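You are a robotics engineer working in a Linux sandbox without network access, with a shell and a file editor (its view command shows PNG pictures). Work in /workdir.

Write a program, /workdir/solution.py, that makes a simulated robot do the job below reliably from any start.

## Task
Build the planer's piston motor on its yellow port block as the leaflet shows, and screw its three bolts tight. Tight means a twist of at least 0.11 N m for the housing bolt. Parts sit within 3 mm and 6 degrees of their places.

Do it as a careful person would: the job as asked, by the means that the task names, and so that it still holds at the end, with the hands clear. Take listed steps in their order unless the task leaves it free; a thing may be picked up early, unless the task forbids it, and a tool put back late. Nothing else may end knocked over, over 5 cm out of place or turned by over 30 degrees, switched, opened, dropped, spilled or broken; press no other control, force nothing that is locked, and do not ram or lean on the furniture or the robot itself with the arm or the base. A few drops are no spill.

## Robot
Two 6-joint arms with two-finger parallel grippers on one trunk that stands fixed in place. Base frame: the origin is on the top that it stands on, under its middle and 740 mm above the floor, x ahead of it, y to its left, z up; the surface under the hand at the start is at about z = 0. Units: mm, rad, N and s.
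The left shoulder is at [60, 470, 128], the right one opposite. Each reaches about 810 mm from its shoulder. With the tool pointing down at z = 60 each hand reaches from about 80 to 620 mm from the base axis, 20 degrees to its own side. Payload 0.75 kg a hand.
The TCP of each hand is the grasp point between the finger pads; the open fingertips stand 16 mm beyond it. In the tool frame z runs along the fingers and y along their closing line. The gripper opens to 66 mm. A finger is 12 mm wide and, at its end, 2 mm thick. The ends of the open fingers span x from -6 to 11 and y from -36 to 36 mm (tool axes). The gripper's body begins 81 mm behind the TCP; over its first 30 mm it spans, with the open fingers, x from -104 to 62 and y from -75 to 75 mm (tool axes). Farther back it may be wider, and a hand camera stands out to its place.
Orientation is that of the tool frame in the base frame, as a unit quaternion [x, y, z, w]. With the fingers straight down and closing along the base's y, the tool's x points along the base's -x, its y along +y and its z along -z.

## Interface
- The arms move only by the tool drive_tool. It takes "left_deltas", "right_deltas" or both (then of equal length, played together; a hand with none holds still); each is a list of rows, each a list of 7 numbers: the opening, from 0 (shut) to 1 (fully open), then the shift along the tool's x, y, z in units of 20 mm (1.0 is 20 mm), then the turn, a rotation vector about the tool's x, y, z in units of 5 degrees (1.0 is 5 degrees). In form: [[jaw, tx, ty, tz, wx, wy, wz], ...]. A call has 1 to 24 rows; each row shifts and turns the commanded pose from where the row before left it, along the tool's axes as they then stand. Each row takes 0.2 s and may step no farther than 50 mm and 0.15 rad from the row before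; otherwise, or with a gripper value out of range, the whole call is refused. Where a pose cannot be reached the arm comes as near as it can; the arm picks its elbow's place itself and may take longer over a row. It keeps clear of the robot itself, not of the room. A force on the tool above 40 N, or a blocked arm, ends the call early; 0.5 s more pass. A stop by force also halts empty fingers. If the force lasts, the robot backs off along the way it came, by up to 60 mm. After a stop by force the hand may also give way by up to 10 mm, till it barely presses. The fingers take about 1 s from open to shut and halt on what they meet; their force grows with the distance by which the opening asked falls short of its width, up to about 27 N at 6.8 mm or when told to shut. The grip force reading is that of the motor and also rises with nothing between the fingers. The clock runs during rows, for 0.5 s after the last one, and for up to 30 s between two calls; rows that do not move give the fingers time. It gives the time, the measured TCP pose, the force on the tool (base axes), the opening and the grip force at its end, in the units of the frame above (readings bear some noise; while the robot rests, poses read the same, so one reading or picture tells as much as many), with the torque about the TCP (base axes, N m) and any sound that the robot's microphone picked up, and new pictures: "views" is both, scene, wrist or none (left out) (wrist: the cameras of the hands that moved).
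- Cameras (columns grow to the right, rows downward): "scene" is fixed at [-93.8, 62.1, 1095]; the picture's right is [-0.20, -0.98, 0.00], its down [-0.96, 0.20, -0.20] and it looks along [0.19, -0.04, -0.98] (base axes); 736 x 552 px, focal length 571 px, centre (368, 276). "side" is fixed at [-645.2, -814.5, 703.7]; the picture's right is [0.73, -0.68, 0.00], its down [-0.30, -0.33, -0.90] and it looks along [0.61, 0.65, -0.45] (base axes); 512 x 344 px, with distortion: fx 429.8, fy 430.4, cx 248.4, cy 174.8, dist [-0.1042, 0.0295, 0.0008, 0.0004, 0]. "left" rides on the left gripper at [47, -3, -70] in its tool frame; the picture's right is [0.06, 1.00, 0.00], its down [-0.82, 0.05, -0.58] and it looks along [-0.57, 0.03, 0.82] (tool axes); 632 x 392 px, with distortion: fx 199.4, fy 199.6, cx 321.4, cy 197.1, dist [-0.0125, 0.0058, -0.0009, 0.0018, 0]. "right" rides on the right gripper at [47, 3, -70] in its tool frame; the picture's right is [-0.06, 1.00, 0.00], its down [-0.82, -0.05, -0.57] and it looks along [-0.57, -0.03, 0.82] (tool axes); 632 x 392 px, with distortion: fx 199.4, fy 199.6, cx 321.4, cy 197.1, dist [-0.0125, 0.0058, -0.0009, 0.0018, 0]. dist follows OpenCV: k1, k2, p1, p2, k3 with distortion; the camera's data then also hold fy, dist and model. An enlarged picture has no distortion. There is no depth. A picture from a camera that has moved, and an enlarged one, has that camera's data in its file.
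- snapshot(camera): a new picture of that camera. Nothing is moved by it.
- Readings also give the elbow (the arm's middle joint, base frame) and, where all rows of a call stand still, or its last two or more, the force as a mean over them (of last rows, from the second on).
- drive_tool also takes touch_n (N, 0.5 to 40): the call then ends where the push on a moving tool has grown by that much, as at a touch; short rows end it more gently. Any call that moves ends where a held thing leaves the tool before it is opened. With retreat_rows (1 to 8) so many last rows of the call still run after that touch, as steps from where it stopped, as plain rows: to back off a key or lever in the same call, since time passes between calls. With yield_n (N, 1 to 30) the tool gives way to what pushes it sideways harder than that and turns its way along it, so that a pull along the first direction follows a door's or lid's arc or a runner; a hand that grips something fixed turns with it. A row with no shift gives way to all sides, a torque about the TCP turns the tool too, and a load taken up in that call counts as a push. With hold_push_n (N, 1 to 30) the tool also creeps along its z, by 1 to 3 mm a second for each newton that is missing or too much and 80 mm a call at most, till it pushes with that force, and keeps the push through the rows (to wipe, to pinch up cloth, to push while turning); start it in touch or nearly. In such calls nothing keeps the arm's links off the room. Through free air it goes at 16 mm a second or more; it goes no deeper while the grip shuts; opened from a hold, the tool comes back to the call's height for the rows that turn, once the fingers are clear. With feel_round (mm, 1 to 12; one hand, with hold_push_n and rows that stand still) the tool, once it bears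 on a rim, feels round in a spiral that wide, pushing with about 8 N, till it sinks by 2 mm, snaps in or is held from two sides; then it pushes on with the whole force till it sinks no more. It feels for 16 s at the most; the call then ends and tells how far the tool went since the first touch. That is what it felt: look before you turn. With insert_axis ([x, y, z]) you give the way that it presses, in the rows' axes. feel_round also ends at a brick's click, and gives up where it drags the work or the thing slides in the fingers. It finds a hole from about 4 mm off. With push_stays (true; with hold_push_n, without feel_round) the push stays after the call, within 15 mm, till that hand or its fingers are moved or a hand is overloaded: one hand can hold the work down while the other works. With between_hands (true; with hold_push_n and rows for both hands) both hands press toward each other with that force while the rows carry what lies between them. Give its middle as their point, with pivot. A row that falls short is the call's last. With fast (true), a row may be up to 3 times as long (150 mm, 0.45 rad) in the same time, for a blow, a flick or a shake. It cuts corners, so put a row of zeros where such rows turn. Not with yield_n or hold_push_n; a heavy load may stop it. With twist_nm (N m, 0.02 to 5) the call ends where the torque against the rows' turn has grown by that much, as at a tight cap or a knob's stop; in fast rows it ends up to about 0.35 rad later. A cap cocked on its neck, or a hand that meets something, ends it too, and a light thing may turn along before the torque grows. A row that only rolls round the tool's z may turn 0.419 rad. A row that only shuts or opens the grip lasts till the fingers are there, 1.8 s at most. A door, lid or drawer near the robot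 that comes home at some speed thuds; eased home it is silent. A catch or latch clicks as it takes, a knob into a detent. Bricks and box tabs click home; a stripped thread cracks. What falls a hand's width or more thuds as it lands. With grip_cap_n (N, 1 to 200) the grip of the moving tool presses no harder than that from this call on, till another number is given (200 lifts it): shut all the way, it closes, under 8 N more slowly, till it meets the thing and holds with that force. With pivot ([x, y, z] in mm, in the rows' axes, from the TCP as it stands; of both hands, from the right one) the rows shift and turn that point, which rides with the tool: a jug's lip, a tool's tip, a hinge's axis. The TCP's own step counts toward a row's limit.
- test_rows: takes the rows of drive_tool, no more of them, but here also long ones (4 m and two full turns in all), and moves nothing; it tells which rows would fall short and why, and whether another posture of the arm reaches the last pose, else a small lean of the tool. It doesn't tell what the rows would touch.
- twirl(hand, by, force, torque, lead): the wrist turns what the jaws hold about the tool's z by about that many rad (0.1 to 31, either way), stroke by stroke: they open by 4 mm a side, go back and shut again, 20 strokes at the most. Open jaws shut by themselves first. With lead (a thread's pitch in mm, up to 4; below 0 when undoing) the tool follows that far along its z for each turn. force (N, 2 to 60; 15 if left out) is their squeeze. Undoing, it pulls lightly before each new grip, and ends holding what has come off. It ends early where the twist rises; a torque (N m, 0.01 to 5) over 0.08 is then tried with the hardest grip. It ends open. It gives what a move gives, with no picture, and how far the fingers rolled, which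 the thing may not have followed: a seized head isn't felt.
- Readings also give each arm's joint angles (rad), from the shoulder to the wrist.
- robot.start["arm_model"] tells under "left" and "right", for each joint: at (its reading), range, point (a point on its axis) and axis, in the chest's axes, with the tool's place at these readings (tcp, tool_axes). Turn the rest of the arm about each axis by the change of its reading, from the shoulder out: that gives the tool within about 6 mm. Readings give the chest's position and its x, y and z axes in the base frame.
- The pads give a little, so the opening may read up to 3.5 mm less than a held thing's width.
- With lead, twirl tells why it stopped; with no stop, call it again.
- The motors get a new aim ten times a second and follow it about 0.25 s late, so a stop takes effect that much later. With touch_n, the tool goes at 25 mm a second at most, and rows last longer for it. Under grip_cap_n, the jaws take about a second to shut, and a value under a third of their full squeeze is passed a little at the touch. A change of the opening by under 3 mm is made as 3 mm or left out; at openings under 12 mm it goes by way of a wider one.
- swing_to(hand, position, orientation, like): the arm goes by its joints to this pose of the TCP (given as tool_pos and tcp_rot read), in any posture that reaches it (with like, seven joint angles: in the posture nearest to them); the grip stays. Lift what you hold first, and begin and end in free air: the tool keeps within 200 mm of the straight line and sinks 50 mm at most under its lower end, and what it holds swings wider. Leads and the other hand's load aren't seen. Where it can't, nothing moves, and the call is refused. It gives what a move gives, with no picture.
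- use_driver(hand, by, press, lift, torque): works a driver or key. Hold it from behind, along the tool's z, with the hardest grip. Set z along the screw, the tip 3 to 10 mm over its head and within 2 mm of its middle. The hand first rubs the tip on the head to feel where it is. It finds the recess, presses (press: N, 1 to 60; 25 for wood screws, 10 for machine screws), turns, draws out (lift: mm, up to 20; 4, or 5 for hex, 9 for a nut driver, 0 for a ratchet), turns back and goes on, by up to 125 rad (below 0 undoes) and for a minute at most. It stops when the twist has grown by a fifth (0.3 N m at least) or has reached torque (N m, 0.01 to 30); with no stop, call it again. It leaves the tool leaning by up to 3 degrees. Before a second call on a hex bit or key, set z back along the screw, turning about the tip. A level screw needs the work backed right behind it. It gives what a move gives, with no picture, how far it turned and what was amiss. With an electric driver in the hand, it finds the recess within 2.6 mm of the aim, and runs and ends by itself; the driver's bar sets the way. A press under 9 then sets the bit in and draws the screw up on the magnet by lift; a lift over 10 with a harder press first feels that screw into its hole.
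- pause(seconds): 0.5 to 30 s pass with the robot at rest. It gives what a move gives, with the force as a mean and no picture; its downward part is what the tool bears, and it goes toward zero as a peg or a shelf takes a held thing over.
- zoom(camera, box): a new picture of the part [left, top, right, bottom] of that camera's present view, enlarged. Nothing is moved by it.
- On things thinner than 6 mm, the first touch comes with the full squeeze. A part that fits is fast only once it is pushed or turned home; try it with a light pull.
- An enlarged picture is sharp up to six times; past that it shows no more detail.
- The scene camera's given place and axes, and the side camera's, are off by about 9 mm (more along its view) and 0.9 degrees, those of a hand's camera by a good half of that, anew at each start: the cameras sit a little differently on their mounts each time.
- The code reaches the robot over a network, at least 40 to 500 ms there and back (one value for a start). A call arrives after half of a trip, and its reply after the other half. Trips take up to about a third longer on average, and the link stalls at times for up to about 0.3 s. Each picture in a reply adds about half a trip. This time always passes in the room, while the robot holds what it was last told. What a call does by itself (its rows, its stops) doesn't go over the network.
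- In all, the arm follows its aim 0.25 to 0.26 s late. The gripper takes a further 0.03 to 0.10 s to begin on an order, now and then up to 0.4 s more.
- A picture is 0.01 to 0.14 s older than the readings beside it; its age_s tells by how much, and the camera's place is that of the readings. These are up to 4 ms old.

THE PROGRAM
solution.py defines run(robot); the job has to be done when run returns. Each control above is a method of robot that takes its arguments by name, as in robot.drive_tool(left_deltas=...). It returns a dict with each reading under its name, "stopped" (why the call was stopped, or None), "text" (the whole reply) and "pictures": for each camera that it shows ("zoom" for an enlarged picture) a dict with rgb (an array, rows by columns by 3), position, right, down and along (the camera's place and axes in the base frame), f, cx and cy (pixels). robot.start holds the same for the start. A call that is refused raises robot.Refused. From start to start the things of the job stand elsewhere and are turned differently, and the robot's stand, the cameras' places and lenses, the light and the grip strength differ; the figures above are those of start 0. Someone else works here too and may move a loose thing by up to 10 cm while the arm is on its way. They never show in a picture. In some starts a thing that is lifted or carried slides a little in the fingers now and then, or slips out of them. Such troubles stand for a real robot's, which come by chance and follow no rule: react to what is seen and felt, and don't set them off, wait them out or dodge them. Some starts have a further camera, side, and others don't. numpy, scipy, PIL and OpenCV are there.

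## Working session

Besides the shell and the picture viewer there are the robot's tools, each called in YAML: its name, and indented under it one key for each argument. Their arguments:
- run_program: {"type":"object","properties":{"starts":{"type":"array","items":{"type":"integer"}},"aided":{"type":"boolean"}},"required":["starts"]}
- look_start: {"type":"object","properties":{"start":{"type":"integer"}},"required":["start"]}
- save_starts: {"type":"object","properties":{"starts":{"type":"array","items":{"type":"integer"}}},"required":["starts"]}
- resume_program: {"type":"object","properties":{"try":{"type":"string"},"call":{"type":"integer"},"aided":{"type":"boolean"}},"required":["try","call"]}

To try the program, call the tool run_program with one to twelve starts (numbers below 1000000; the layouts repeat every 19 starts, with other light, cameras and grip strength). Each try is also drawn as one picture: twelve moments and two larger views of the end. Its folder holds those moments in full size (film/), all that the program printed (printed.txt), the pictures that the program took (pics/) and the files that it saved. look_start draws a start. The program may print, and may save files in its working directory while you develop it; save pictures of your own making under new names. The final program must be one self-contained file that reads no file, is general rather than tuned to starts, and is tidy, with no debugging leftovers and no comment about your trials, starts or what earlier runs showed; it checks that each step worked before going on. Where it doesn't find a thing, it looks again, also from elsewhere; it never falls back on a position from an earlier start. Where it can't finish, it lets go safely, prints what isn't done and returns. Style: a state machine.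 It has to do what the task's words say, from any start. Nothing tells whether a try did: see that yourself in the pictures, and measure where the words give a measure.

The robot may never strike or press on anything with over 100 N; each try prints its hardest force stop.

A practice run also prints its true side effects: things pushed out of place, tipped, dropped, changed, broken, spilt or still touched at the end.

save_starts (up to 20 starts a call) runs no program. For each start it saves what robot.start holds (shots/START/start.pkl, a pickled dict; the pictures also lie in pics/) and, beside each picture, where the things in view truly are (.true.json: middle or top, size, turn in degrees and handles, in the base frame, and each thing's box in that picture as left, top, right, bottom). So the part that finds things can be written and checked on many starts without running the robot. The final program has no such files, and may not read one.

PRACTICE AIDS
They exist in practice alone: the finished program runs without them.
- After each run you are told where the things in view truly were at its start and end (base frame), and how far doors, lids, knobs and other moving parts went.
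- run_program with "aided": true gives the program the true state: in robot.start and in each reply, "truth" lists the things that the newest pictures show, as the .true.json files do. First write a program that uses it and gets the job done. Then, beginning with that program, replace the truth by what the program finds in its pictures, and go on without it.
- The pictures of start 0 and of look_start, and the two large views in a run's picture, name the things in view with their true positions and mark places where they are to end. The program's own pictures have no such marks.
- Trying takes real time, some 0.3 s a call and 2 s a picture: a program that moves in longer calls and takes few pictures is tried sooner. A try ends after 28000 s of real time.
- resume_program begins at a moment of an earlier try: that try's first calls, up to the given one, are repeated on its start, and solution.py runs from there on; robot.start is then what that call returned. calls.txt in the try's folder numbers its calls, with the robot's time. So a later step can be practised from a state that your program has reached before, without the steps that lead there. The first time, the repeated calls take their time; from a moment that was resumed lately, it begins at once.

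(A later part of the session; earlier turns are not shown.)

```bash
cd /workdir; cat src/00_head.py src/10_shapes.py src/15_parts.py src/20_vision.py
```

```text
"""Builds the piston motor on its port block and tightens the three housing bolts.

Every part is found and followed by fitting a model of its edges to the pictures. The hands are
steered joint by joint, with the joints' friction allowed for, until the held part is seen to stand
over its place. Units: mm, rad and N; poses are 4 x 4 matrices.
"""
import functools

import cv2
import numpy as np
from scipy.spatial.transform import Rotation

DEG = np.pi / 180
UP = np.array([0.0, 0.0, 1.0])
DOWN = np.diag([-1.0, 1.0, -1.0])
OPENING = 66.0
TIP = 18.15


class Trouble(Exception):
    """A step did not go as it should."""


class Lost(Trouble):
    """A thing is nowhere to be seen."""


# ---------------------------------------------------------------------------------------- poses

def pose(position=(0, 0, 0), rotation=None):
    T = np.eye(4)
    T[:3, 3] = position
    if rotation is not None:
        T[:3, :3] = rotation
    return T


def rot(vector):
    return cv2.Rodrigues(np.asarray(vector, float))[0]


def rotvec(R):
    return Rotation.from_matrix(R).as_rotvec()


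def upright(x=0.0, y=0.0, z=0.0, yaw=0.0):
    return pose((x, y, z), rot(UP * yaw))


def pointing_down(point, heading, lean=0.0):
    """A tool pose whose camera faces along `heading`. The fingers point down, and by `lean` ahead."""
    return pose(point, rot(UP * heading) @ DOWN @ rot([0, -lean, 0]))


def raised(T, height):
    return pose(UP * height) @ T


def inv(T):
    return pose(-T[:3, :3].T @ T[:3, 3], T[:3, :3].T)


def apply(T, points):
    return np.asarray(points, float) @ T[:3, :3].T + T[:3, 3]


def moved(T, twist):
    """T shifted by twist[:3] and turned about its own origin by twist[3:], both in outer axes."""
    return pose(T[:3, 3] + twist[:3], rot(twist[3:]) @ T[:3, :3])


def twist_between(A, B):
    """The twist that takes pose A to pose B."""
    return np.r_[B[:3, 3] - A[:3, 3], rotvec(B[:3, :3] @ A[:3, :3].T)]


def spread(T, sigmas):
    """The covariance, in outer axes, of a twist with these spreads along and about T's own axes."""
    axes = np.kron(np.eye(2), T[:3, :3])
    return axes @ np.diag(np.square(sigmas)) @ axes.T


def carried(lever):
    """The matrix that refers a twist to a point `lever` away from its origin."""
    matrix = np.eye(6)
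    matrix[:3, 3:] = np.cross(np.eye(3), lever).T
    return matrix


def yaw_of(T):
    return np.arctan2(T[1, 0] - T[0, 1], T[0, 0] + T[1, 1])


def tilt_of(T):
    return np.arccos(np.clip(T[2, 2], -1, 1))


def distance_across(a, b):
    """The distance between two points as seen from above."""
    return np.hypot(a[0] - b[0], a[1] - b[1])


def wrap(angle, period=2 * np.pi):
    return (angle + period / 2) % period - period / 2


def ring(radius, count, phase=0.0):
    angles = phase + 2 * np.pi * np.arange(count) / count
    return np.c_[radius * np.cos(angles), radius * np.sin(angles)]


# --------------------------------------------------------------------------------------- shapes

def outline(discs, grow, spacing=1.0):
    """Evenly spaced points and outward normals on the convex hull of discs (x, y, radius)."""
    normals = ring(1.0, 720, 0.001)
    owner = np.argmax(normals @ discs[:, :2].T + discs[:, 2], axis=1)
    rim = discs[owner, :2] + normals * (discs[owner, 2:] + grow)
    rim, normals = np.r_[rim, rim[:1]], np.r_[normals, normals[:1]]
    along = np.r_[0, np.cumsum(np.linalg.norm(np.diff(rim, axis=0), axis=1))]
    count = max(12, int(along[-1] / spacing))
    stations = (np.arange(count) + 0.5) * along[-1] / count
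    both = np.array([np.interp(stations, along, column) for column in np.c_[rim, normals].T]).T
    return both[:, :2], both[:, 2:]


def radii_between(profile, z0, z1):
    """The radii of a profile [(radius, z), ...] at the two ends of a slab, or None outside it."""
    for (ra, za), (rb, zb) in zip(profile, profile[1:]):
        if za <= z0 and z1 <= zb and zb > za:
            return [ra + (rb - ra) * (z - za) / (zb - za) for z in (z0, z1)]
    return None


class Solid:
    """An upright solid with round holes.

    Its cross-section is the convex hull of `discs`, grown by the radius that `profile` gives for
    each height. `holes` is a list of (centres, profile). Profiles run from the bottom up; a third
    entry False in a profile's point marks an edge that is too faint to be looked for.
    """

    def __init__(self, profile, holes=(), discs=((0, 0, 0),), spacing=1.0):
        self.discs = np.array(discs, float)
        self.profile = [point[:2] for point in profile]
        self.rims = [(self.discs, point[0], point[1], 1) for point in profile if point[2:] != (False,)]
        bores = []
        for centres, bore in holes:
            centres = np.array(centres, float).reshape(-1, 2)
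            bores.append((centres, [point[:2] for point in bore]))
            self.rims += [(np.array([[x, y, 0]]), point[0], point[1], -1)
                          for point in bore if point[2:] != (False,) for x, y in centres]
        self.spacing, self.top = spacing, self.profile[-1][1]
        self.faces = ring(1.0, 48)
        self.support = (self.faces @ self.discs[:, :2].T + self.discs[:, 2]).max(axis=1)
        levels = sorted({z for _, z in self.profile} | {z for _, bore in bores for _, z in bore})
        self.slabs = []
        for z0, z1 in zip(levels, levels[1:]):
            outer = radii_between(self.profile, z0, z1)
            inner = [(centres, radii_between(bore, z0, z1)) for centres, bore in bores]
            if outer is not None:
                self.slabs.append((z0, z1, outer, [hole for hole in inner if hole[1] is not None]))

    def edges(self):
        """Points on the solid's rims, with the rims' directions there."""
        points, tangents = [np.zeros((0, 3))], [np.zeros((0, 3))]
        for discs, grow, z, _ in self.rims:
            rim, normals = outline(discs, grow, self.spacing)
            points.append(np.c_[rim, np.full(len(rim), z)])
            tangents.append(np.c_[-normals[:, 1], normals[:, 0], np.zeros(len(rim))])
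        return np.vstack(points), np.vstack(tangents)

    def skin(self):
        """A few points all over the outside."""
        return np.array([(x, y, z) for grow, z in self.profile for x, y in outline(self.discs, grow, 12)[0]])

    def limbs(self, eye):
        """Points on the lines where a round solid's sides turn away from the eye."""
        points, tangents = [np.zeros((0, 3))], [np.zeros((0, 3))]
        centre = self.discs[0, :2]
        offset = eye[:2] - centre
        reach, bearing = np.hypot(*offset), np.arctan2(offset[1], offset[0])
        for (ra, za), (rb, zb) in zip(self.profile, self.profile[1:]):
            if len(self.discs) == 1 and ra == rb and zb - za > 2.5 and reach > 1.2 * ra:
                heights = np.arange(za + 0.5, zb - 0.4, self.spacing)
                for angle in bearing + np.arccos(ra / reach) * np.array([-1, 1]):
                    points.append(np.c_[np.tile(centre + ring(ra, 1, angle)[0], (len(heights), 1)), heights])
                    tangents.append(np.tile(UP, (len(heights), 1)))
        return np.vstack(points), np.vstack(tangents)

    def gaps(self, points):
        """How far points lie outside the solid's widest outline."""
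        return (points[:, :2] @ self.faces.T - self.support).max(axis=1) - max(radius for radius, _ in self.profile)

    def hides(self, points, eye, slack):
        """Which points the solid hides from the eye; it counts as thinner all round by `slack`."""
        hidden = np.zeros(len(points), bool)
        rays = eye - points
        rise = np.where(np.abs(rays[:, 2]) < 1e-6, 1e-6, rays[:, 2])
        for z0, z1, outer, holes in self.slabs:
            t = np.clip((np.array([[z0 + 0.02], [z1 - 0.02]]) - points[:, 2]) / rise, 0, 1)
            index = np.flatnonzero((t[0] != t[1]) & ~hidden)
            ends = points[index] + t[:, index, None] * rays[index]
            share = (ends[..., 2] - z0) / (z1 - z0)
            crossed = self._crosses(ends[..., :2], outer[0] + (outer[1] - outer[0]) * share - slack)
            for centres, (ra, rb) in holes:
                gaps = np.linalg.norm(ends[:, :, None, :2] - centres, axis=3)
                crossed &= ~(gaps < (ra + (rb - ra) * share + slack)[..., None]).all(axis=0).any(axis=1)
            hidden[index[crossed]] = True
        return hidden

    def _crosses(self, ends, radii):
        if len(self.discs) == 1:
            a, step = ends[0] - self.discs[0, :2], ends[1] - ends[0]
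            s = np.clip(-(a * step).sum(axis=1) / ((step ** 2).sum(axis=1) + 1e-9), 0, 1)
            return np.any([np.linalg.norm(a + u[:, None] * step, axis=1) < radii[0] + u * (radii[1] - radii[0])
                           for u in (s, 0 * s, 0 * s + 1)], axis=0)
        a, b = ends @ self.faces.T - self.support - radii[..., None]
        s = a / np.where(a == b, 1e-9, a - b)
        enter = np.where(a > 0, np.where(b > 0, 2, s), 0).max(axis=1)
        leave = np.where((b > 0) & (a <= 0), s, 1).min(axis=1)
        return enter < leave


class Shape:
    """A rigid thing made of solids. It looks the same after a turn by `period` about its z.

    `lines` lists further edges, each as a row of points.
    """

    def __init__(self, name, solids, period=0.0, lines=()):
        self.name, self.solids, self.period = name, solids, period
        edges = [solid.edges() for solid in solids]
        for line in lines:
            steps = np.gradient(line, axis=0)
            edges.append((line, steps / np.linalg.norm(steps, axis=1, keepdims=True)))
        self.points, self.tangents = map(np.vstack, zip(*edges))
        self.skin = np.vstack([solid.skin() for solid in solids])
        self.height = max(solid.top for solid in solids)
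        self.middle = UP * self.height / 2
        self.radius = np.hypot(*self.points[:, :2].T).max()

    def box(self, T, margin):
        """Points that enclose the shape at the pose T."""
        return apply(T, [(x, y, z) for x, y in ring(self.radius + margin, 12) for z in (0, self.height)])

    def bottom(self, T):
        """The height of the shape's lowest point at the pose T."""
        return apply(T, self.skin)[:, 2].min()

    def contours(self, eye):
        parts = [(self.points, self.tangents)] + [solid.limbs(eye) for solid in self.solids]
        return map(np.vstack, zip(*parts))

    def hides(self, points, eye, slack):
        return np.any([solid.hides(points, eye, slack) for solid in self.solids], axis=0)


AXIS = (0, 0)
LUGS = ring(47, 3)
BORES = ring(21.5, 9)
FLANGE = [(x, y, 10) for x, y in LUGS] + [(0, 0, 40)]
WASHERS = [(x, y) for x in (-63, 63) for y in (-73, 73)]
PINS = [(-24, 0), (24, 0)]
BLOCK = Shape("port block", [
    Solid([(0, 0), (0, 10)], discs=[(x, y, 8) for x in (-67, 67) for y in (-77, 77)], spacing=2),
    *[Solid([(6.85, 10, False), (6.85, 11.3)], discs=[(x, y, 0)]) for x, y in WASHERS],
    Solid([(0, 10), (0, 44)], [(LUGS, [(4.1, 20, False), (4.1, 41.8), (6.4, 44)])], FLANGE),
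    Solid([(32, 44), (32, 46.8), (30.8, 48)]),
    Solid([(10, 48), (10, 57.5), (8.5, 59)], [(AXIS, [(5.4, 48, False), (5.4, 57.5), (6.85, 59)])]),
    *[Solid([(2, 48), (2, 51, False), (0.5, 53, False)], discs=[(x, y, 0)], spacing=0.7) for x, y in PINS],
], 2 * np.pi)
VALVE = Shape("valve plate", [Solid([(29.5, 0), (29.5, 4.65, False), (29.15, 5)], [
    (AXIS, [(10.35, 0), (10.35, 3.8), (11.55, 5)]), (PINS, [(2.65, 0), (2.65, 3.8), (3.85, 5)])])], np.pi,
    [np.c_[ring(radius, 136, phase)[:35], np.full(35, 5)] for radius in (19, 23.9) for phase in (45 * DEG, 225 * DEG)])
BARREL = Shape("cylinder barrel", [
    Solid([(30, 0), (30, 39.8, False), (29.8, 40)], [(BORES, [(6.2, 5, False), (6.2, 39.2), (7, 40)])]),
    Solid([(10, 40), (10, 47.1), (9.1, 48)], [(AXIS, [(7.3, 40, False), (7.3, 47), (8.3, 48)])])], 40 * DEG)
GUIDE = Shape("ball guide", [Solid([(14.5, 0), (14.5, 7.6), (14.1, 8), (12.55, 8), (12.3, 11, False), (11.2, 14)],
                                   [(AXIS, [(11.3, 0, False), (10.35, 1), (10.35, 14)])], spacing=0.6)])
RETAINER = Shape("piston retainer", [Solid([(30, 0), (30, 3.65, False), (29.65, 4)], [
    (AXIS, [(13, 0), (13, 4)]), (BORES, [(6.57, 0), (6.57, 4)])])], 40 * DEG)
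PISTON = Shape("piston", [Solid([(6, 0), (6, 34.6), (5.2, 35.4), (5.2, 36.3, False), (5.9, 39, False),
                                 (5.9, 45, False), (7, 45), (7, 49)], spacing=0.5)])
ROTOR = Shape("retainer with its pistons", RETAINER.solids + [
    Solid([(7, 4), (7, 8)], discs=[(x, y, 0)], spacing=0.8) for x, y in BORES], 40 * DEG)
SHAFT = Shape("drive shaft", [Solid([(5, 0), (5, 15, False), (5.8, 15, False), (5.8, 22, False), (7.2, 24, False),
                                     (7.2, 46.5, False), (9.5, 46.5), (9.5, 60), (8, 61.5), (8, 105.5), (6.5, 107)],
                                    spacing=0.6)])
THRUST = Shape("thrust plate", [Solid([(29.5, 0), (29.5, 4.65, False), (29.15, 5)],
                                      [(AXIS, [(9.95, 0), (9.95, 3.8), (11.15, 5)])])])
HOUSING = Shape("motor housing", [
    Solid([(36.4, 0), (36.4, 72, False)]),
    *[Solid([(10, 0), (10, 72, False)], discs=[(x, y, 0)]) for x, y in LUGS],
    Solid([(0, 72), (0, 79.8, False), (-0.2, 80)], [(LUGS, [(4.5, 72, False), (4.5, 78.8), (5.8, 80)])], FLANGE),
    Solid([(15.1, 80), (15.1, 98)], [(AXIS, [(8.8, 80, False), (8.8, 98)])])], 120 * DEG)
HEXAGON = np.c_[ring(1, 6, 30 * DEG), np.zeros(6)]
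BOLT = Shape("housing bolt", [
    Solid([(2.8, 0, False), (3.9, 2.7), (3.9, 88.5, False), (8.5, 88.5), (8.5, 90.5)], spacing=0.6),
    Solid([(0, 90.5), (0, 98.7)], discs=7.5 * HEXAGON, spacing=0.5),
    Solid([(0, 98.7, False), (0, 100)], discs=6.55 * HEXAGON, spacing=0.5),
], 60 * DEG, [np.linspace(corner + 91 * UP, corner + 98.3 * UP, 14) for corner in 7.5 * HEXAGON])

TRAY_HOLES = [(x, y) for x in (-46, 0, 46) for y in (-46, 0, 46)]
TRAY = Shape("piston tray", [
    Solid([(0, 0, False), (0, 4)], discs=[(x, y, 5) for x in (-58, 58) for y in (-78, 78)], spacing=2),
    Solid([(0, 4, False), (0, 18.3)], [(TRAY_HOLES, [(7.4, 4, False), (7.4, 18.3)])],
          [(x, y, 4) for x in (-59, 59) for y in (-59, 59)], spacing=1.5)], np.pi)
SHAFT_HOLE = (0, 69)
BOLT_HOLES = [(0, 23), (0, -23), (0, -69)]
STAND = Shape("bolt stand", [
    Solid([(0, 0, False), (0, 4)], discs=[(x, y, 5) for x in (-13, 13) for y in (-100, 100)], spacing=1.5),
    Solid([(0, 4, False), (0, 34)], [(SHAFT_HOLE, [(8.2, 4, False), (8.2, 34)]), (BOLT_HOLES, [(5.1, 4, False), (5.1, 34)])],
          [(x, y, 4) for x in (-14, 14) for y in (-81, 81)], spacing=1.5)], 2 * np.pi)
RAIL_TOP = 13.0
DISCS = {BARREL: 40, RETAINER: 4, VALVE: 5, THRUST: 5}
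RODS = (PISTON, SHAFT, BOLT)
WEIGHTS = {BARREL: 3.5, HOUSING: 3.0, SHAFT: 1.3, VALVE: 0.9, THRUST: 0.9}
# --------------------------------------------------------------------------------------- vision

class View:
    """A picture without distortion. `mask` marks the pixels that the fingers cover."""

    def __init__(self, picture):
        self.rgb = picture["rgb"]
        self.f = picture["f"]
        self.centre = np.array([picture["cx"], picture["cy"]]) - 0.5
        axes = np.array([picture["right"], picture["down"], picture["along"]], float).T
        self.given = pose(picture["position"], Rotation.from_matrix(axes).as_matrix())
        self.image = cv2.GaussianBlur(32 * np.sqrt(self.rgb.astype(np.float32) + 16), (0, 0), 0.8)
        self.mask = np.zeros(self.rgb.shape[:2], np.uint8)

    def project(self, points):
        """Pixels of points given in the camera's frame."""
        return self.f * points[..., :2] / np.maximum(points[..., 2:], 1.0) + self.centre

    def shows(self, pixels, border=3):
        height, width = self.mask.shape
        u, v = np.round(pixels).astype(int).T
        inside = (u >= border) & (u < width - border) & (v >= border) & (v < height - border)
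        inside[inside] = self.mask[v[inside], u[inside]] == 0
        return inside

    def sample(self, image, pixels):
        u, v = (np.ascontiguousarray(pixels[..., i], np.float32) for i in (0, 1))
        return cv2.remap(image, u, v, cv2.INTER_LINEAR, borderMode=cv2.BORDER_REPLICATE)

    def normals(self, points, tangents):
        """Pixels of edge points, and the edges' normals in the picture."""
        pixels = self.project(points)
        step = self.project(points + 0.01 * tangents) - pixels
        step /= np.linalg.norm(step, axis=1, keepdims=True) + 1e-12
        return pixels, np.c_[step[:, 1], -step[:, 0]]

    def crossings(self, pixels, normals, reach):
        """Offsets and strengths (0 to 1) of the picture's edges that cross the given normals."""
        offsets = np.arange(-reach - 2, reach + 3, dtype=float)
        along = np.c_[-normals[:, 1], normals[:, 0]]
        line = pixels[:, None] + offsets[:, None] * normals[:, None]
        left, middle, right = (self.sample(self.image, line + k * along[:, None]) for k in (-1.2, 0, 1.2))
        smooth = (left + middle + right) / 3
        slope = np.linalg.norm(smooth[:, 2:] - smooth[:, :-2], axis=2) / 2
        askew = np.linalg.norm(right - left, axis=2)[:, 2:-2] / 2.4
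        before, here, after = slope[:, :-2], slope[:, 1:-1], slope[:, 2:]
        peak = (here > before) & (here >= after)
        shift = np.where(peak, 0.5 * (before - after) / np.minimum(before - 2 * here + after, -1e-6), 0)
        clear = np.maximum(here - 1.5 * askew, 0)
        return offsets[2:-2] + shift, np.where(peak, clear ** 2 / (clear ** 2 + 12.0 ** 2), 0)


def visible_edges(view, shape, T, others=()):
    """The shape's edge points that the view shows, with their directions, in the camera's frame.

    T is its pose in that frame. `others` lists what may hide it, as (shape, pose less T's position).
    """
    points, tangents = shape.contours(inv(T)[:3, 3])
    points, tangents = apply(T, points), tangents @ T[:3, :3].T
    keep = np.flatnonzero((points[:, 2] > 10) & view.shows(view.project(points)))
    screens = [(screen, pose(T[:3, 3]) @ place, -1.0) for screen, place in others]
    for screen, place, slack in screens + [(shape, T, 0.12)]:
        back = inv(place)
        keep = keep[~screen.hides(apply(back, points[keep]), back[:3, 3], slack)]
    return points[keep], tangents[keep]


class Fit:
    """A pose in the camera's frame, and what the picture tells of it.

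    `support` (0 to 1) is how well the picture bears it out at `count` edge points; `merit` is that
    less a toll for straying from where it was expected.
    """

    def __init__(self, T, count=0, support=0.0, merit=0.0, information=np.zeros((6, 6))):
        self.T, self.count, self.support, self.merit, self.information = T, count, support, merit, information


def pixel_jacobian(view, points, normals, origin):
    """How edge points move along their normals under a twist about `origin`."""
    scale = view.f / points[:, 2:]
    pull = scale * np.c_[normals, -(normals * points[:, :2]).sum(axis=1) / points[:, 2]]
    return np.c_[pull, np.cross(points - origin, pull)]


def fit_edges(view, shape, T, prior, doubt, others, blur):
    """Refines a pose T whose edges may be off by `blur` pixels. `doubt` is the prior's covariance."""
    stiffness = np.linalg.inv(doubt)
    for stage, sigma in enumerate([s for s in (8, 5, 3, 2, 1.4) if s <= blur] + [1.0, 0.8]):
        if stage % 2 == 0:
            points, tangents = visible_edges(view, shape, T, others)
            if len(points) < 12:
                return Fit(prior)
            local, local_tangents = apply(inv(T), points), tangents @ T[:3, :3]
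        anchors, normals = view.normals(apply(T, local), local_tangents @ T[:3, :3].T)
        offsets, strengths = view.crossings(anchors, normals, int(2.5 * sigma + 2))
        for _ in range(6):
            points = apply(T, local)
            gaps = offsets - ((view.project(points) - anchors) * normals).sum(axis=1)[:, None]
            votes = strengths * np.exp(-0.5 * (gaps / sigma) ** 2)
            total = votes.sum(axis=1)
            pulls = (votes * gaps).sum(axis=1) / (total + 1e-9)
            weights = total / (total + 0.25) / (6 * sigma ** 2)
            J = pixel_jacobian(view, points, normals, T[:3, 3])
            information = J.T @ (J * weights[:, None])
            T = moved(T, np.linalg.solve(information + stiffness,
                                         J.T @ (weights * pulls) + stiffness @ twist_between(T, prior)))
    support, stray = votes.max(axis=1).mean(), twist_between(prior, T)
    return Fit(T, len(points), support, support - 0.004 * stray @ stiffness @ stray, information)


def shift_search(view, points, tangents, reach):
    """The turn about the camera, by up to `reach` pixels, that lays edge points best on the picture's edges."""
    pixels, normals = view.normals(points, tangents)
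    scale = min(1.0, 24 / reach)
    reach = int(np.ceil(reach * scale))
    field = edge_field(cv2.resize(view.image, None, fx=scale, fy=scale, interpolation=cv2.INTER_AREA))
    field = cv2.copyMakeBorder(field, *[reach + 1] * 4, cv2.BORDER_CONSTANT, value=0)
    u, v = np.round((pixels + 0.5) * scale - 0.5).astype(int).T + 1
    template = np.zeros((np.ptp(v) + 1, np.ptp(u) + 1, 2), np.float32)
    np.add.at(template, (v - v.min(), u - u.min()), doubled(normals))
    window = field[v.min():v.max() + 2 * reach + 1, u.min():u.max() + 2 * reach + 1]
    shift = (np.array(cv2.minMaxLoc(cv2.matchTemplate(window, template, cv2.TM_CCORR))[3]) - reach) / scale
    middle = pixels.mean(axis=0) - view.centre
    a, b = (np.r_[p, view.f] / np.linalg.norm(np.r_[p, view.f]) for p in (middle, middle + shift))
    return rot(np.cross(a, b))


def locate(view, shape, prior, doubt, others=()):
    """Fits a shape that is expected at `prior`, searching as widely as the covariance `doubt` asks."""
    points, tangents = visible_edges(view, shape, prior, others)
    if len(points) < 12:
        return Fit(prior)
    J = pixel_jacobian(view, points, view.normals(points, tangents)[1], prior[:3, 3])
    blur = np.sqrt(((J @ doubt) * J).sum(axis=1).max())
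    axis = prior[:3, 2]
    swing = min(2 * np.sqrt(axis @ doubt[3:, 3:] @ axis), shape.period / 2)
    count = int(swing * shape.radius / 3 + 0.5)
    fits = []
    for yaw in np.arange(-count, count + 1) * swing / (count + 0.5):
        T = prior @ upright(yaw=yaw)
        fits.append(fit_edges(view, shape, T, prior, doubt, others, min(blur + 1, 3)))
        points, tangents = visible_edges(view, shape, T, others)
        if blur > 3 and len(points) >= 12:
            turn = shift_search(view, points, tangents, 2.5 * blur)
            T = pose(turn @ T[:3, 3], (turn if blur > 25 else np.eye(3)) @ T[:3, :3])
            fits.append(fit_edges(view, shape, T, prior, doubt, others, 2 + blur / 4))
    return max(fits, key=lambda fit: fit.merit)


def doubled(directions):
    """Directions as vectors at twice their angle, so that opposite ones are alike."""
    x, y = directions[..., 0], directions[..., 1]
    return np.stack([x * x - y * y, 2 * x * y], axis=-1)


def edge_field(image, soften=1.0):
    """Each pixel's edge direction as a doubled vector, of length near 1 on a clear edge."""
    slopes = np.stack([cv2.Sobel(image, cv2.CV_32F, 1, 0), cv2.Sobel(image, cv2.CV_32F, 0, 1)], axis=-1) / 8
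    field = doubled(slopes).sum(axis=2) / ((slopes ** 2).sum(axis=(2, 3)) + 14.0 ** 2)[..., None]
    return cv2.GaussianBlur(field.astype(np.float32), (0, 0), soften)


def attitudes(shape, floors, tilts, step):
    """Poses of a shape that rests on a floor with its middle over the origin, `step` mm apart at its ends."""
    poses = []
    for tilt in tilts:
        lever = max(shape.height * np.sin(tilt), shape.radius) / 2 if tilt else shape.radius
        for yaw in np.arange(0, (2 * np.pi if tilt else shape.period) + 1e-6, step / lever):
            T = pose(rotation=rot(UP * yaw) @ rot([0, tilt, 0])) @ pose(-shape.middle)
            poses += [raised(T, floor - shape.bottom(T)) for floor in floors]
    return poses


def flattened(shape, T, eye):
    """A shape's visible edges, cast from the eye onto the nearest of a few levels.

    Gives the points there, and their doubled directions, which are short where an edge is seen end-on.
    """
    local = apply(inv(T), eye)
    points, tangents = shape.contours(local)
    shown = ~shape.hides(points, local, 0.12)
    points, tangents = apply(T, points[shown]), tangents[shown] @ T[:3, :3].T
    rays = (eye - points) / (eye - points)[:, 2:]
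    points = points + rays * (np.round(points[:, 2:] / 6) * 6 - points[:, 2:])
    tangents = tangents - rays * tangents[:, 2:]
    lengths = np.linalg.norm(tangents, axis=1, keepdims=True) + 1e-9
    return np.round(points, 3), doubled(tangents / lengths) * np.minimum(lengths, 1)


def plan_search(view, camera, shape, floors, tilts, area, count):
    """The `count` places in an area (x0, y0, x1, y1) where a shape matches the picture best, as (score, pose)."""
    cell = np.clip(max(shape.radius, shape.height / 2) / 28, 1.0, 2.5)
    eye = camera[:3, 3] - np.array([area[0] + area[2], area[1] + area[3], 0]) / 2
    margin = int((max(shape.radius, shape.height / 2 * any(tilts)) + 12) / cell)
    xs, ys = (area[i] + cell * np.arange(-margin, int((area[i + 2] - area[i]) / cell) + margin + 1) for i in (0, 1))
    grid = np.stack(np.meshgrid(xs, ys), axis=-1)
    image = cv2.GaussianBlur(view.image, (0, 0), max(0.3, 0.4 * cell * view.f / np.linalg.norm(eye)))

    @functools.lru_cache(None)
    def field(z):
        pixels = view.project(apply(inv(camera), np.dstack([grid, np.full(grid.shape[:2], z)])))
        return edge_field(view.sample(image, pixels)) * view.shows(pixels.reshape(-1, 2)).reshape(*grid.shape[:2], 1)

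    poses = attitudes(shape, floors, tilts, 2 * cell)
    height, width = len(ys) - 2 * margin, len(xs) - 2 * margin
    best, owner = np.full((height, width), -1.0), 0
    for index, T in enumerate(poses):
        points, directions = flattened(shape, T, eye)
        cells, score = np.clip(np.round(points[:, :2] / cell).astype(int) + margin, 0, 2 * margin), 0
        for z in np.unique(points[:, 2]):
            u, v = cells[points[:, 2] == z].T
            template = np.zeros((np.ptp(v) + 1, np.ptp(u) + 1, 2), np.float32)
            np.add.at(template, (v - v.min(), u - u.min()), -directions[points[:, 2] == z])
            window = field(z)[v.min():v.max() + height, u.min():u.max() + width]
            score = score + cv2.matchTemplate(window, template, cv2.TM_CCORR)
        score = score / np.sqrt(np.linalg.norm(directions, axis=1).sum())
        best, owner = np.maximum(best, score), np.where(score > best, index, owner)
    places = []
    for _ in range(count):
        v, u = np.unravel_index(best.argmax(), best.shape)
        places.append((best[v, u], pose((xs[u + margin], ys[v + margin], 0)) @ poses[owner[v, u]]))
        cv2.circle(best, (int(u), int(v)), int(15 / cell), -1.0, -1)
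    return places
```

```bash
cd /workdir; cat src/25_fingers.py src/30_estimate.py src/40_arm.py
```

```text
class Fingers:
    """The edges of a gripper's two fingers at one opening, in the tool frame."""

    period, radius = 0.0, 40.0
    NEAR, FAR, OUTER = np.array([[0.194, 0.105, -1], [-0.353, 0.098, -1], [0.198, 0.453, -1]])

    def __init__(self, width):
        near, far = np.array([7.8, width / 2 - 0.05, TIP]), np.array([-2.25, width / 2 - 0.05, TIP])
        outer = near + [0, 1.55, 0]
        lines = [(near, far, 24), (near, outer, 3), (near, near + 45 * self.NEAR, 30),
                 (far, far + 45 * self.FAR, 45), (outer, outer + 45 * self.OUTER, 45)]
        points = np.vstack([np.linspace(a, b, 2 * count + 1)[1::2] for a, b, count in lines])
        tangents = np.vstack([np.tile((b - a) / np.linalg.norm(b - a), (count, 1)) for a, b, count in lines])
        knuckle, root = outer + 58 * self.OUTER, far + 78 * self.FAR
        cover = np.array([far, near, outer, knuckle, knuckle + [0, 90, 0], root + [0, 90, 0], root])
        mirror = np.array([1, -1, 1])
        self.points, self.tangents = np.r_[points, points * mirror], np.r_[tangents, tangents * mirror]
        self.covers = [cover, cover * mirror]

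    def contours(self, eye):
        return self.points, self.tangents

    def hides(self, points, eye, slack):
        return np.zeros(len(points), bool)

    def mask(self, view, mount):
        """Marks the fingers in a view from the camera at `mount`."""
        for cover in self.covers:
            corners = np.round(view.project(apply(inv(mount), cover))).astype(np.int32)
            cv2.fillPoly(view.mask, [corners], 1)
            cv2.polylines(view.mask, [corners], True, 1, int(3 + view.f / 60))


# ------------------------------------------------------------------------------------- estimate

class Thing:
    """A part or a fixture. It rests at `place`, maybe in a `rack`, or is carried by the arm `holder`."""

    def __init__(self, shape, rack=None):
        self.shape, self.rack, self.place, self.holder = shape, rack, None, None

    @property
    def pose(self):
        return self.holder.tool() @ self.holder.grip if self.holder else self.place

    def nudge(self, twist):
        self.place = moved(self.place, twist)

    def source(self):
        """The member whose unknowns set the thing's pose, and how the pose changes with them."""
        if self.holder:
            return self.holder, self.holder.riding(self.holder.grip)[1]
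        return self, np.eye(6)

    @property
    def middle(self):
        return apply(self.pose, self.shape.middle)

    def corners(self, margin=0.0):
        return self.shape.box(self.pose, margin)


class SceneCamera:
    name = "scene"

    def __init__(self, robot, estimate):
        self.lens = View(robot.start["pictures"]["scene"])
        self.pose = self.lens.given
        estimate.reset(self, spread(self.pose, [7, 7, 14, 0.012, 0.012, 0.012]))

    def nudge(self, twist):
        self.pose = moved(self.pose, twist)

    def as_camera(self):
        """The camera's pose, and how that changes with its six unknowns."""
        return self.pose, np.eye(6)


class Estimate:
    """A Kalman filter over six unknowns of each member: a pose, or an arm's joint offsets."""

    def __init__(self):
        self.members, self.P = [], np.zeros((0, 0))

    def span(self, member):
        if member not in self.members:
            self.members.append(member)
            self.P = np.pad(self.P, (0, 6))
        first = 6 * self.members.index(member)
        return slice(first, first + 6)

    def loosen(self, member, covariance):
        span = self.span(member)
        self.P[span, span] += covariance

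    def reset(self, member, covariance):
        span = self.span(member)
        self.P[span], self.P[:, span] = 0, 0
        self.P[span, span] = covariance

    def sighting(self, eye, thing):
        """The pose in which a camera should see a thing, its covariance and its derivative."""
        camera, camera_jacobian = eye.as_camera()
        axes = np.kron(np.eye(2), camera[:3, :3].T)
        H = np.zeros((6, len(self.P)))
        member, jacobian = thing.source()
        H[:, self.span(member)] = axes @ jacobian
        H[:, self.span(eye)] = -axes @ carried(thing.pose[:3, 3] - camera[:3, 3]) @ camera_jacobian
        T = inv(camera) @ thing.pose
        distance = np.linalg.norm(T[:3, 3])
        noise = np.diag(np.r_[[0.0007 * distance] * 3, [0.15 / thing.shape.radius] * 3] ** 2)
        noise[:3, :3] += 0.003 ** 2 * np.outer(T[:3, 3], T[:3, 3])
        return T, H @ self.P @ H.T + noise, H

    def update(self, eye, thing, fit):
        T, doubt, H = self.sighting(eye, thing)
        stiffness = np.linalg.inv(doubt)
        gain = self.P @ H.T @ stiffness
        self.P = self.P - gain @ (doubt - np.linalg.inv(stiffness + fit.information)) @ gain.T
        self.P = (self.P + self.P.T) / 2
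        for member, step in zip(self.members, (gain @ twist_between(T, fit.T)).reshape(-1, 6)):
            member.nudge(step)
            self.loosen(member, np.diag((0.03 * step) ** 2))


# ------------------------------------------------------------------------------------------ arms

JOINTS = [0, 1, 3, 4, 5, 6]
STIFFNESS = np.array([100, 240, 220, 30, 40, 10]) * 1000.0


class Chain:
    """The kinematics of an arm's six joints in the base frame."""

    def __init__(self, start, side):
        model = start["arm_model"][side]
        chest = pose(start["chest position"], np.array(start["chest axes"]).T)
        axes = np.array(model["axis"])[JOINTS] @ chest[:3, :3].T
        self.axes = axes / np.linalg.norm(axes, axis=1, keepdims=True)
        self.points = apply(chest, np.array(model["point"])[JOINTS])
        self.zero = np.array(model["at"])[JOINTS]
        self.low, self.high = np.array(model["range"])[JOINTS].T
        self.tool = chest @ pose(model["tcp"], Rotation.from_matrix(np.array(model["tool_axes"]).T).as_matrix())

    def forward(self, joints):
        """The tool's pose and its twist for a unit turn of each joint."""
        T, axes, points = np.eye(4), [], []
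        for axis, point, angle in zip(self.axes, self.points, joints - self.zero):
            axes.append(T[:3, :3] @ axis)
            points.append(apply(T, point))
            R = rot(axis * angle)
            T = T @ pose(point - R @ point, R)
        T = T @ self.tool
        return T, np.c_[np.cross(axes, T[:3, 3] - points), axes].T

    def inverse(self, target, joints):
        for _ in range(60):
            T, J = self.forward(joints)
            step = np.linalg.solve(J, twist_between(T, target))
            if np.abs(step).max() < 1e-6 and joints[2] > 0.15:
                return np.r_[joints[:5], wrap(joints[5])]
            joints = joints + step * min(1.0, 0.2 / np.abs(step).max())
        raise Trouble("a pose is out of reach")


class Friction:
    """A joint rests anywhere within `play` of its aim plus `sag`. Both grow with the arm's reach.

    Each joint has four terms: sag, play and their growth. They are learnt while the arm moves.
    """

    TERMS = np.array([[0, 20, 5, 0, 1, 0], [2.5, 17.5, 7.5, 2.5, 3, 3], [0, 5.5, 0, 0, 0, 0], [0, 3.1, 0, 0, 0, 0]]).T / 1000
    SPREADS = np.array([[2, 7, 4, 2, 3, 2], [1, 4, 2, 1, 1, 1], [0.5, 2, 1, 0.5, 0.5, 0.5], [0, 1, 0.5, 0, 0, 0]]).T / 1000
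    DRIFT = np.array([0.4, 1, 0.8, 0.5, 0.7, 0.4]) / 1000
    NOISE = np.array([1.5, 3, 4, 2.5, 3.5, 2.5]) / 1000

    def __init__(self):
        self.terms, self.P = self.TERMS.copy(), np.array([np.diag(row ** 2) for row in self.SPREADS])

    def band(self, reach):
        """The joints' sag and play."""
        sag, play = (self.terms[:, :2] + self.terms[:, 2:] * (reach - 400) / 100).T
        return sag, np.maximum(play, 0.001)

    def learn(self, reach, heading, miss):
        for joint in np.flatnonzero(heading):
            self.P[joint, 0, 0] += self.DRIFT[joint] ** 2 + (0.15 * miss[joint]) ** 2
            self.P[joint, 1, 1] += (0.05 * miss[joint]) ** 2
            slope = np.kron([1, (reach - 400) / 100], [1, -heading[joint]])
            shared = self.P[joint] @ slope
            gain = shared / (slope @ shared + self.NOISE[joint] ** 2)
            self.terms[joint] += gain * np.clip(miss[joint], -4 * self.NOISE[joint], 4 * self.NOISE[joint])
            self.P[joint] -= np.outer(gain, shared)
        self.terms = np.clip(self.terms, self.TERMS - 5 * self.SPREADS, self.TERMS + 5 * self.SPREADS)


class Arm:
    """An arm with its gripper and camera.

    `joints` are the joint readings, `offsets` what the true angles differ from them, and `aim`
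    what the motors were last told. The arm is `adrift` while that aim is not known exactly.
    """

    def __init__(self, robot, side, estimate):
        self.robot, self.name, self.estimate = robot, side, estimate
        self.chain = Chain(robot.start, side)
        self.offsets = np.zeros(6)
        self.friction = Friction()
        self.joints = self.aim = np.array(robot.start[side + "_joint angles"])[JOINTS]
        self.adrift, self.jaw = True, 1.0
        self.load, self.grip, self.held_width = None, None, 0.0
        self.lens = View(robot.start["pictures"][side])
        self.mount = inv(self.chain.tool) @ self.lens.given
        estimate.reset(self, np.eye(6) * 0.035 ** 2)
        self.take_reading(robot.start)

    def nudge(self, step):
        self.offsets = self.offsets + step

    def tool(self, joints=None):
        """Where the tool truly is, at the present readings or at the given ones."""
        return self.chain.forward((self.joints if joints is None else joints) + self.offsets)[0]

    def riding(self, T):
        """The pose of a frame that is fixed to the tool, and how it changes with the joints."""
        tool, J = self.chain.forward(self.joints + self.offsets)
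        return tool @ T, carried(tool[:3, :3] @ T[:3, 3]) @ J

    def as_camera(self):
        return self.riding(self.mount)

    def take_reading(self, reply):
        """Merges the coarse joint readings with the finer reading of the tool's position."""
        coarse = np.array(reply[self.name + "_joint angles"])[JOINTS]
        T, J = self.chain.forward(coarse)
        gap = reply[self.name + "_tool_pos"] - T[:3, 3]
        joints = coarse + J[:3].T @ np.linalg.solve(J[:3] @ J[:3].T + np.eye(3) * 120.0 ** 2, gap)
        change = (np.square(joints - self.joints) * [1, 1, 1, 1, 1, 0.1]).sum()
        self.estimate.loosen(self, np.eye(6) * (0.0003 ** 2 + 0.008 ** 2 * change / (1 + 1.5 * change)))
        self.joints, self.width = joints, reply[self.name + "_grip_width"]
        self.twist = reply[self.name + "_ft_torque"][2]

    def drive(self, aims):
        """Plays a list of joint aims. Raises Trouble where the robot stops the move."""
        rows, here = [], self.chain.forward(self.aim)[0]
        for aim in aims:
            there = self.chain.forward(aim)[0]
            twist = twist_between(here, there)
            count = int(max(np.linalg.norm(twist[:3]) / 48, np.linalg.norm(twist[3:]) / 0.14)) + 1
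            for _ in range(count):
                step = twist.reshape(2, 3) @ here[:3, :3] / count
                rows.append([self.jaw, *(step[0] / 20).tolist(), *(step[1] / (5 * DEG)).tolist()])
                here = moved(here, twist / count)
        stop = self.play(rows, aims[-1])
        if stop:
            raise Trouble(stop)

    def play(self, rows, aim, **options):
        """Sends rows that end at `aim`. Tells why the robot stopped them, if it did."""
        for first in range(0, len(rows), 24):
            reply = self.robot.drive_tool(**{self.name + "_deltas": rows[first:first + 24]}, **options)
            self.take_reading(reply)
            if reply["stopped"]:
                self.aim, self.adrift = self.joints, True
                return reply["stopped"]
        self.aim = aim
        return None

    def roll(self, angle, pace, **options):
        """Turns the last joint alone, `pace` rad a row. Tells why the robot stopped it, if it did."""
        count = int(abs(angle) / pace) + 1
        rows = [[self.jaw, 0, 0, 0, 0, 0, angle / count / (5 * DEG)]] * count
        return self.play(rows, self.aim + angle * np.eye(6)[5], **options)

    def reach(self, joints):
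        return np.linalg.norm(self.chain.forward(joints)[0][:2, 3] - self.chain.points[0, :2])

    def band(self, joints):
        """The joints' sag and play in a posture, with the load's weight."""
        sag, play = self.friction.band(self.reach(joints))
        give = -self.chain.forward(joints)[1][2] * (WEIGHTS.get(self.load.shape, 0) if self.load else 0) / STIFFNESS
        return sag + give, play + 0.3 * np.abs(give)

    def follow(self, path, free=True):
        """Leads the joints along a path of readings, then eases the aims so that nothing creeps on."""
        heading = np.sign(path[-1] - self.joints) * (np.abs(path[-1] - self.joints) > 2e-4)
        moving, aims, here = heading != 0, [], self.joints
        for joints in path:
            sag, play = self.band(joints)
            heading = np.where(moving & (np.abs(joints - here) > 2e-4), np.sign(joints - here), heading)
            if not aims:
                aims.append(np.where(moving, here - sag + 0.8 * heading * play, self.aim))
            aims.append(np.where(moving, joints - sag + heading * play, self.aim))
            here = joints
        self.drive(aims + [aims[-1]] * 2 + [aims[-1] - heading * play])
        if free and not self.adrift:
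            self.friction.learn(self.reach(here), heading, self.joints - here)
            self.adrift = np.linalg.norm(self.tool()[:3, 3] - self.tool(here)[:3, 3]) > 12

    def joints_for(self, target):
        return self.chain.inverse(target, self.joints + self.offsets) - self.offsets

    def strain(self, target):
        """How awkward the posture at a tool pose is. It is very great where the arm cannot take it."""
        try:
            joints = self.joints_for(target)
        except (Trouble, np.linalg.LinAlgError):
            return 1e6
        margins = np.r_[joints - self.chain.low, self.chain.high - joints, joints[2] - 0.2, joints[4] - 0.35]
        return 2 * (joints[3] ** 2 + joints[5] ** 2) + 1000 * (np.minimum(margins - 0.3, 0) ** 2).sum()

    def line(self, start, goal, pace):
        """A path of readings that takes the tool straight from `start` to `goal`, `pace` mm a row."""
        ends = [self.chain.forward(joints)[0][:3, 3] for joints in (start, goal)]
        count = int(max(np.linalg.norm(ends[1] - ends[0]) / pace, np.abs(goal - start).max() / 0.11)) + 1
        path = []
        for share in np.arange(1, count + 1) / count:
            joints = start + share * (goal - start)
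            T = pose(ends[0] + share * (ends[1] - ends[0]), self.chain.forward(joints)[0][:3, :3])
            path.append(self.chain.inverse(T, joints))
        return path

    def move(self, *targets, pace=35.0, free=True):
        path = [self.joints]
        for target in targets:
            path += self.line(path[-1], self.chain.inverse(target, path[-1] + self.offsets) - self.offsets, pace)
        self.follow(path[1:], free)

    def trim(self, target, point, slack):
        """Takes out a small error with as few joints as will do, since the large ones stick most.

        `slack` is what may remain: the shifts of `point` (in the tool frame), then the tool's turns.
        """
        tool, J = self.chain.forward(self.joints + self.offsets)
        scale = carried(tool[:3, :3] @ point) / np.array(slack)[:, None]
        error, J = scale @ twist_between(tool, target), scale @ J
        if np.abs(error).max() < 1:
            return True
        for joints in ([3, 4, 5], [0, 3, 4, 5], [2, 3, 4, 5], [1, 3, 4, 5], [0, 2, 3, 4, 5], list(range(6))):
            step = np.zeros(6)
            step[joints] = np.linalg.lstsq(J[:, joints], error, rcond=None)[0]
            if np.abs(error - J @ step).max() < 0.7:
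                break
        self.follow([self.joints + step * (np.abs(J * step).max(axis=0) > 0.3)])
        return False

    def steer(self, target, point, slack):
        if not any(self.trim(target, point, slack) for _ in range(7)):
            if np.linalg.norm(apply(target, point) - apply(self.tool(), point)) > 6:
                raise Trouble("the hand does not get there")

    def push(self, force):
        """Presses with a force (base axes) on what the tool touches."""
        J = self.chain.forward(self.joints + self.offsets)[1]
        give = J[:3].T @ force / STIFFNESS
        sag, play = self.band(self.joints)
        self.drive([self.joints - sag + give + np.clip(give / 0.004, -1, 1) * play] * 3)

    def relax(self):
        self.drive([self.joints - self.band(self.joints)[0]])

    def settle(self):
        """Swings a little way up. Steps add up their errors; a swing leaves the robot's own aim known again."""
        joints = self.joints_for(raised(self.tool(), 8))
        aim = joints - self.band(joints)[0]
        T = self.chain.forward(aim)[0]
        try:
            reply = self.robot.swing_to(
                hand=self.name, position=T[:3, 3].tolist(), like=np.insert(aim, 2, 0).tolist(),
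                orientation=Rotation.from_matrix(T[:3, :3]).as_quat().tolist())
        except self.robot.Refused:
            return
        self.take_reading(reply)
        self.aim, self.adrift = (self.joints, True) if reply["stopped"] else (aim, False)

    def holds(self):
        """Whether the fingers still have their load between them."""
        return self.load is not None and abs(self.width - self.held_width) < 3

    def set_jaw(self, width):
        self.jaw = float(np.clip(width / OPENING, 0, 1))
        self.drive([self.aim])

    def bearing(self, point):
        """The direction from the shoulder to a point: the heading at which the wrist is not rolled."""
        dx, dy = np.asarray(point)[:2] - self.chain.points[0, :2]
        return np.arctan2(dy, dx)
```

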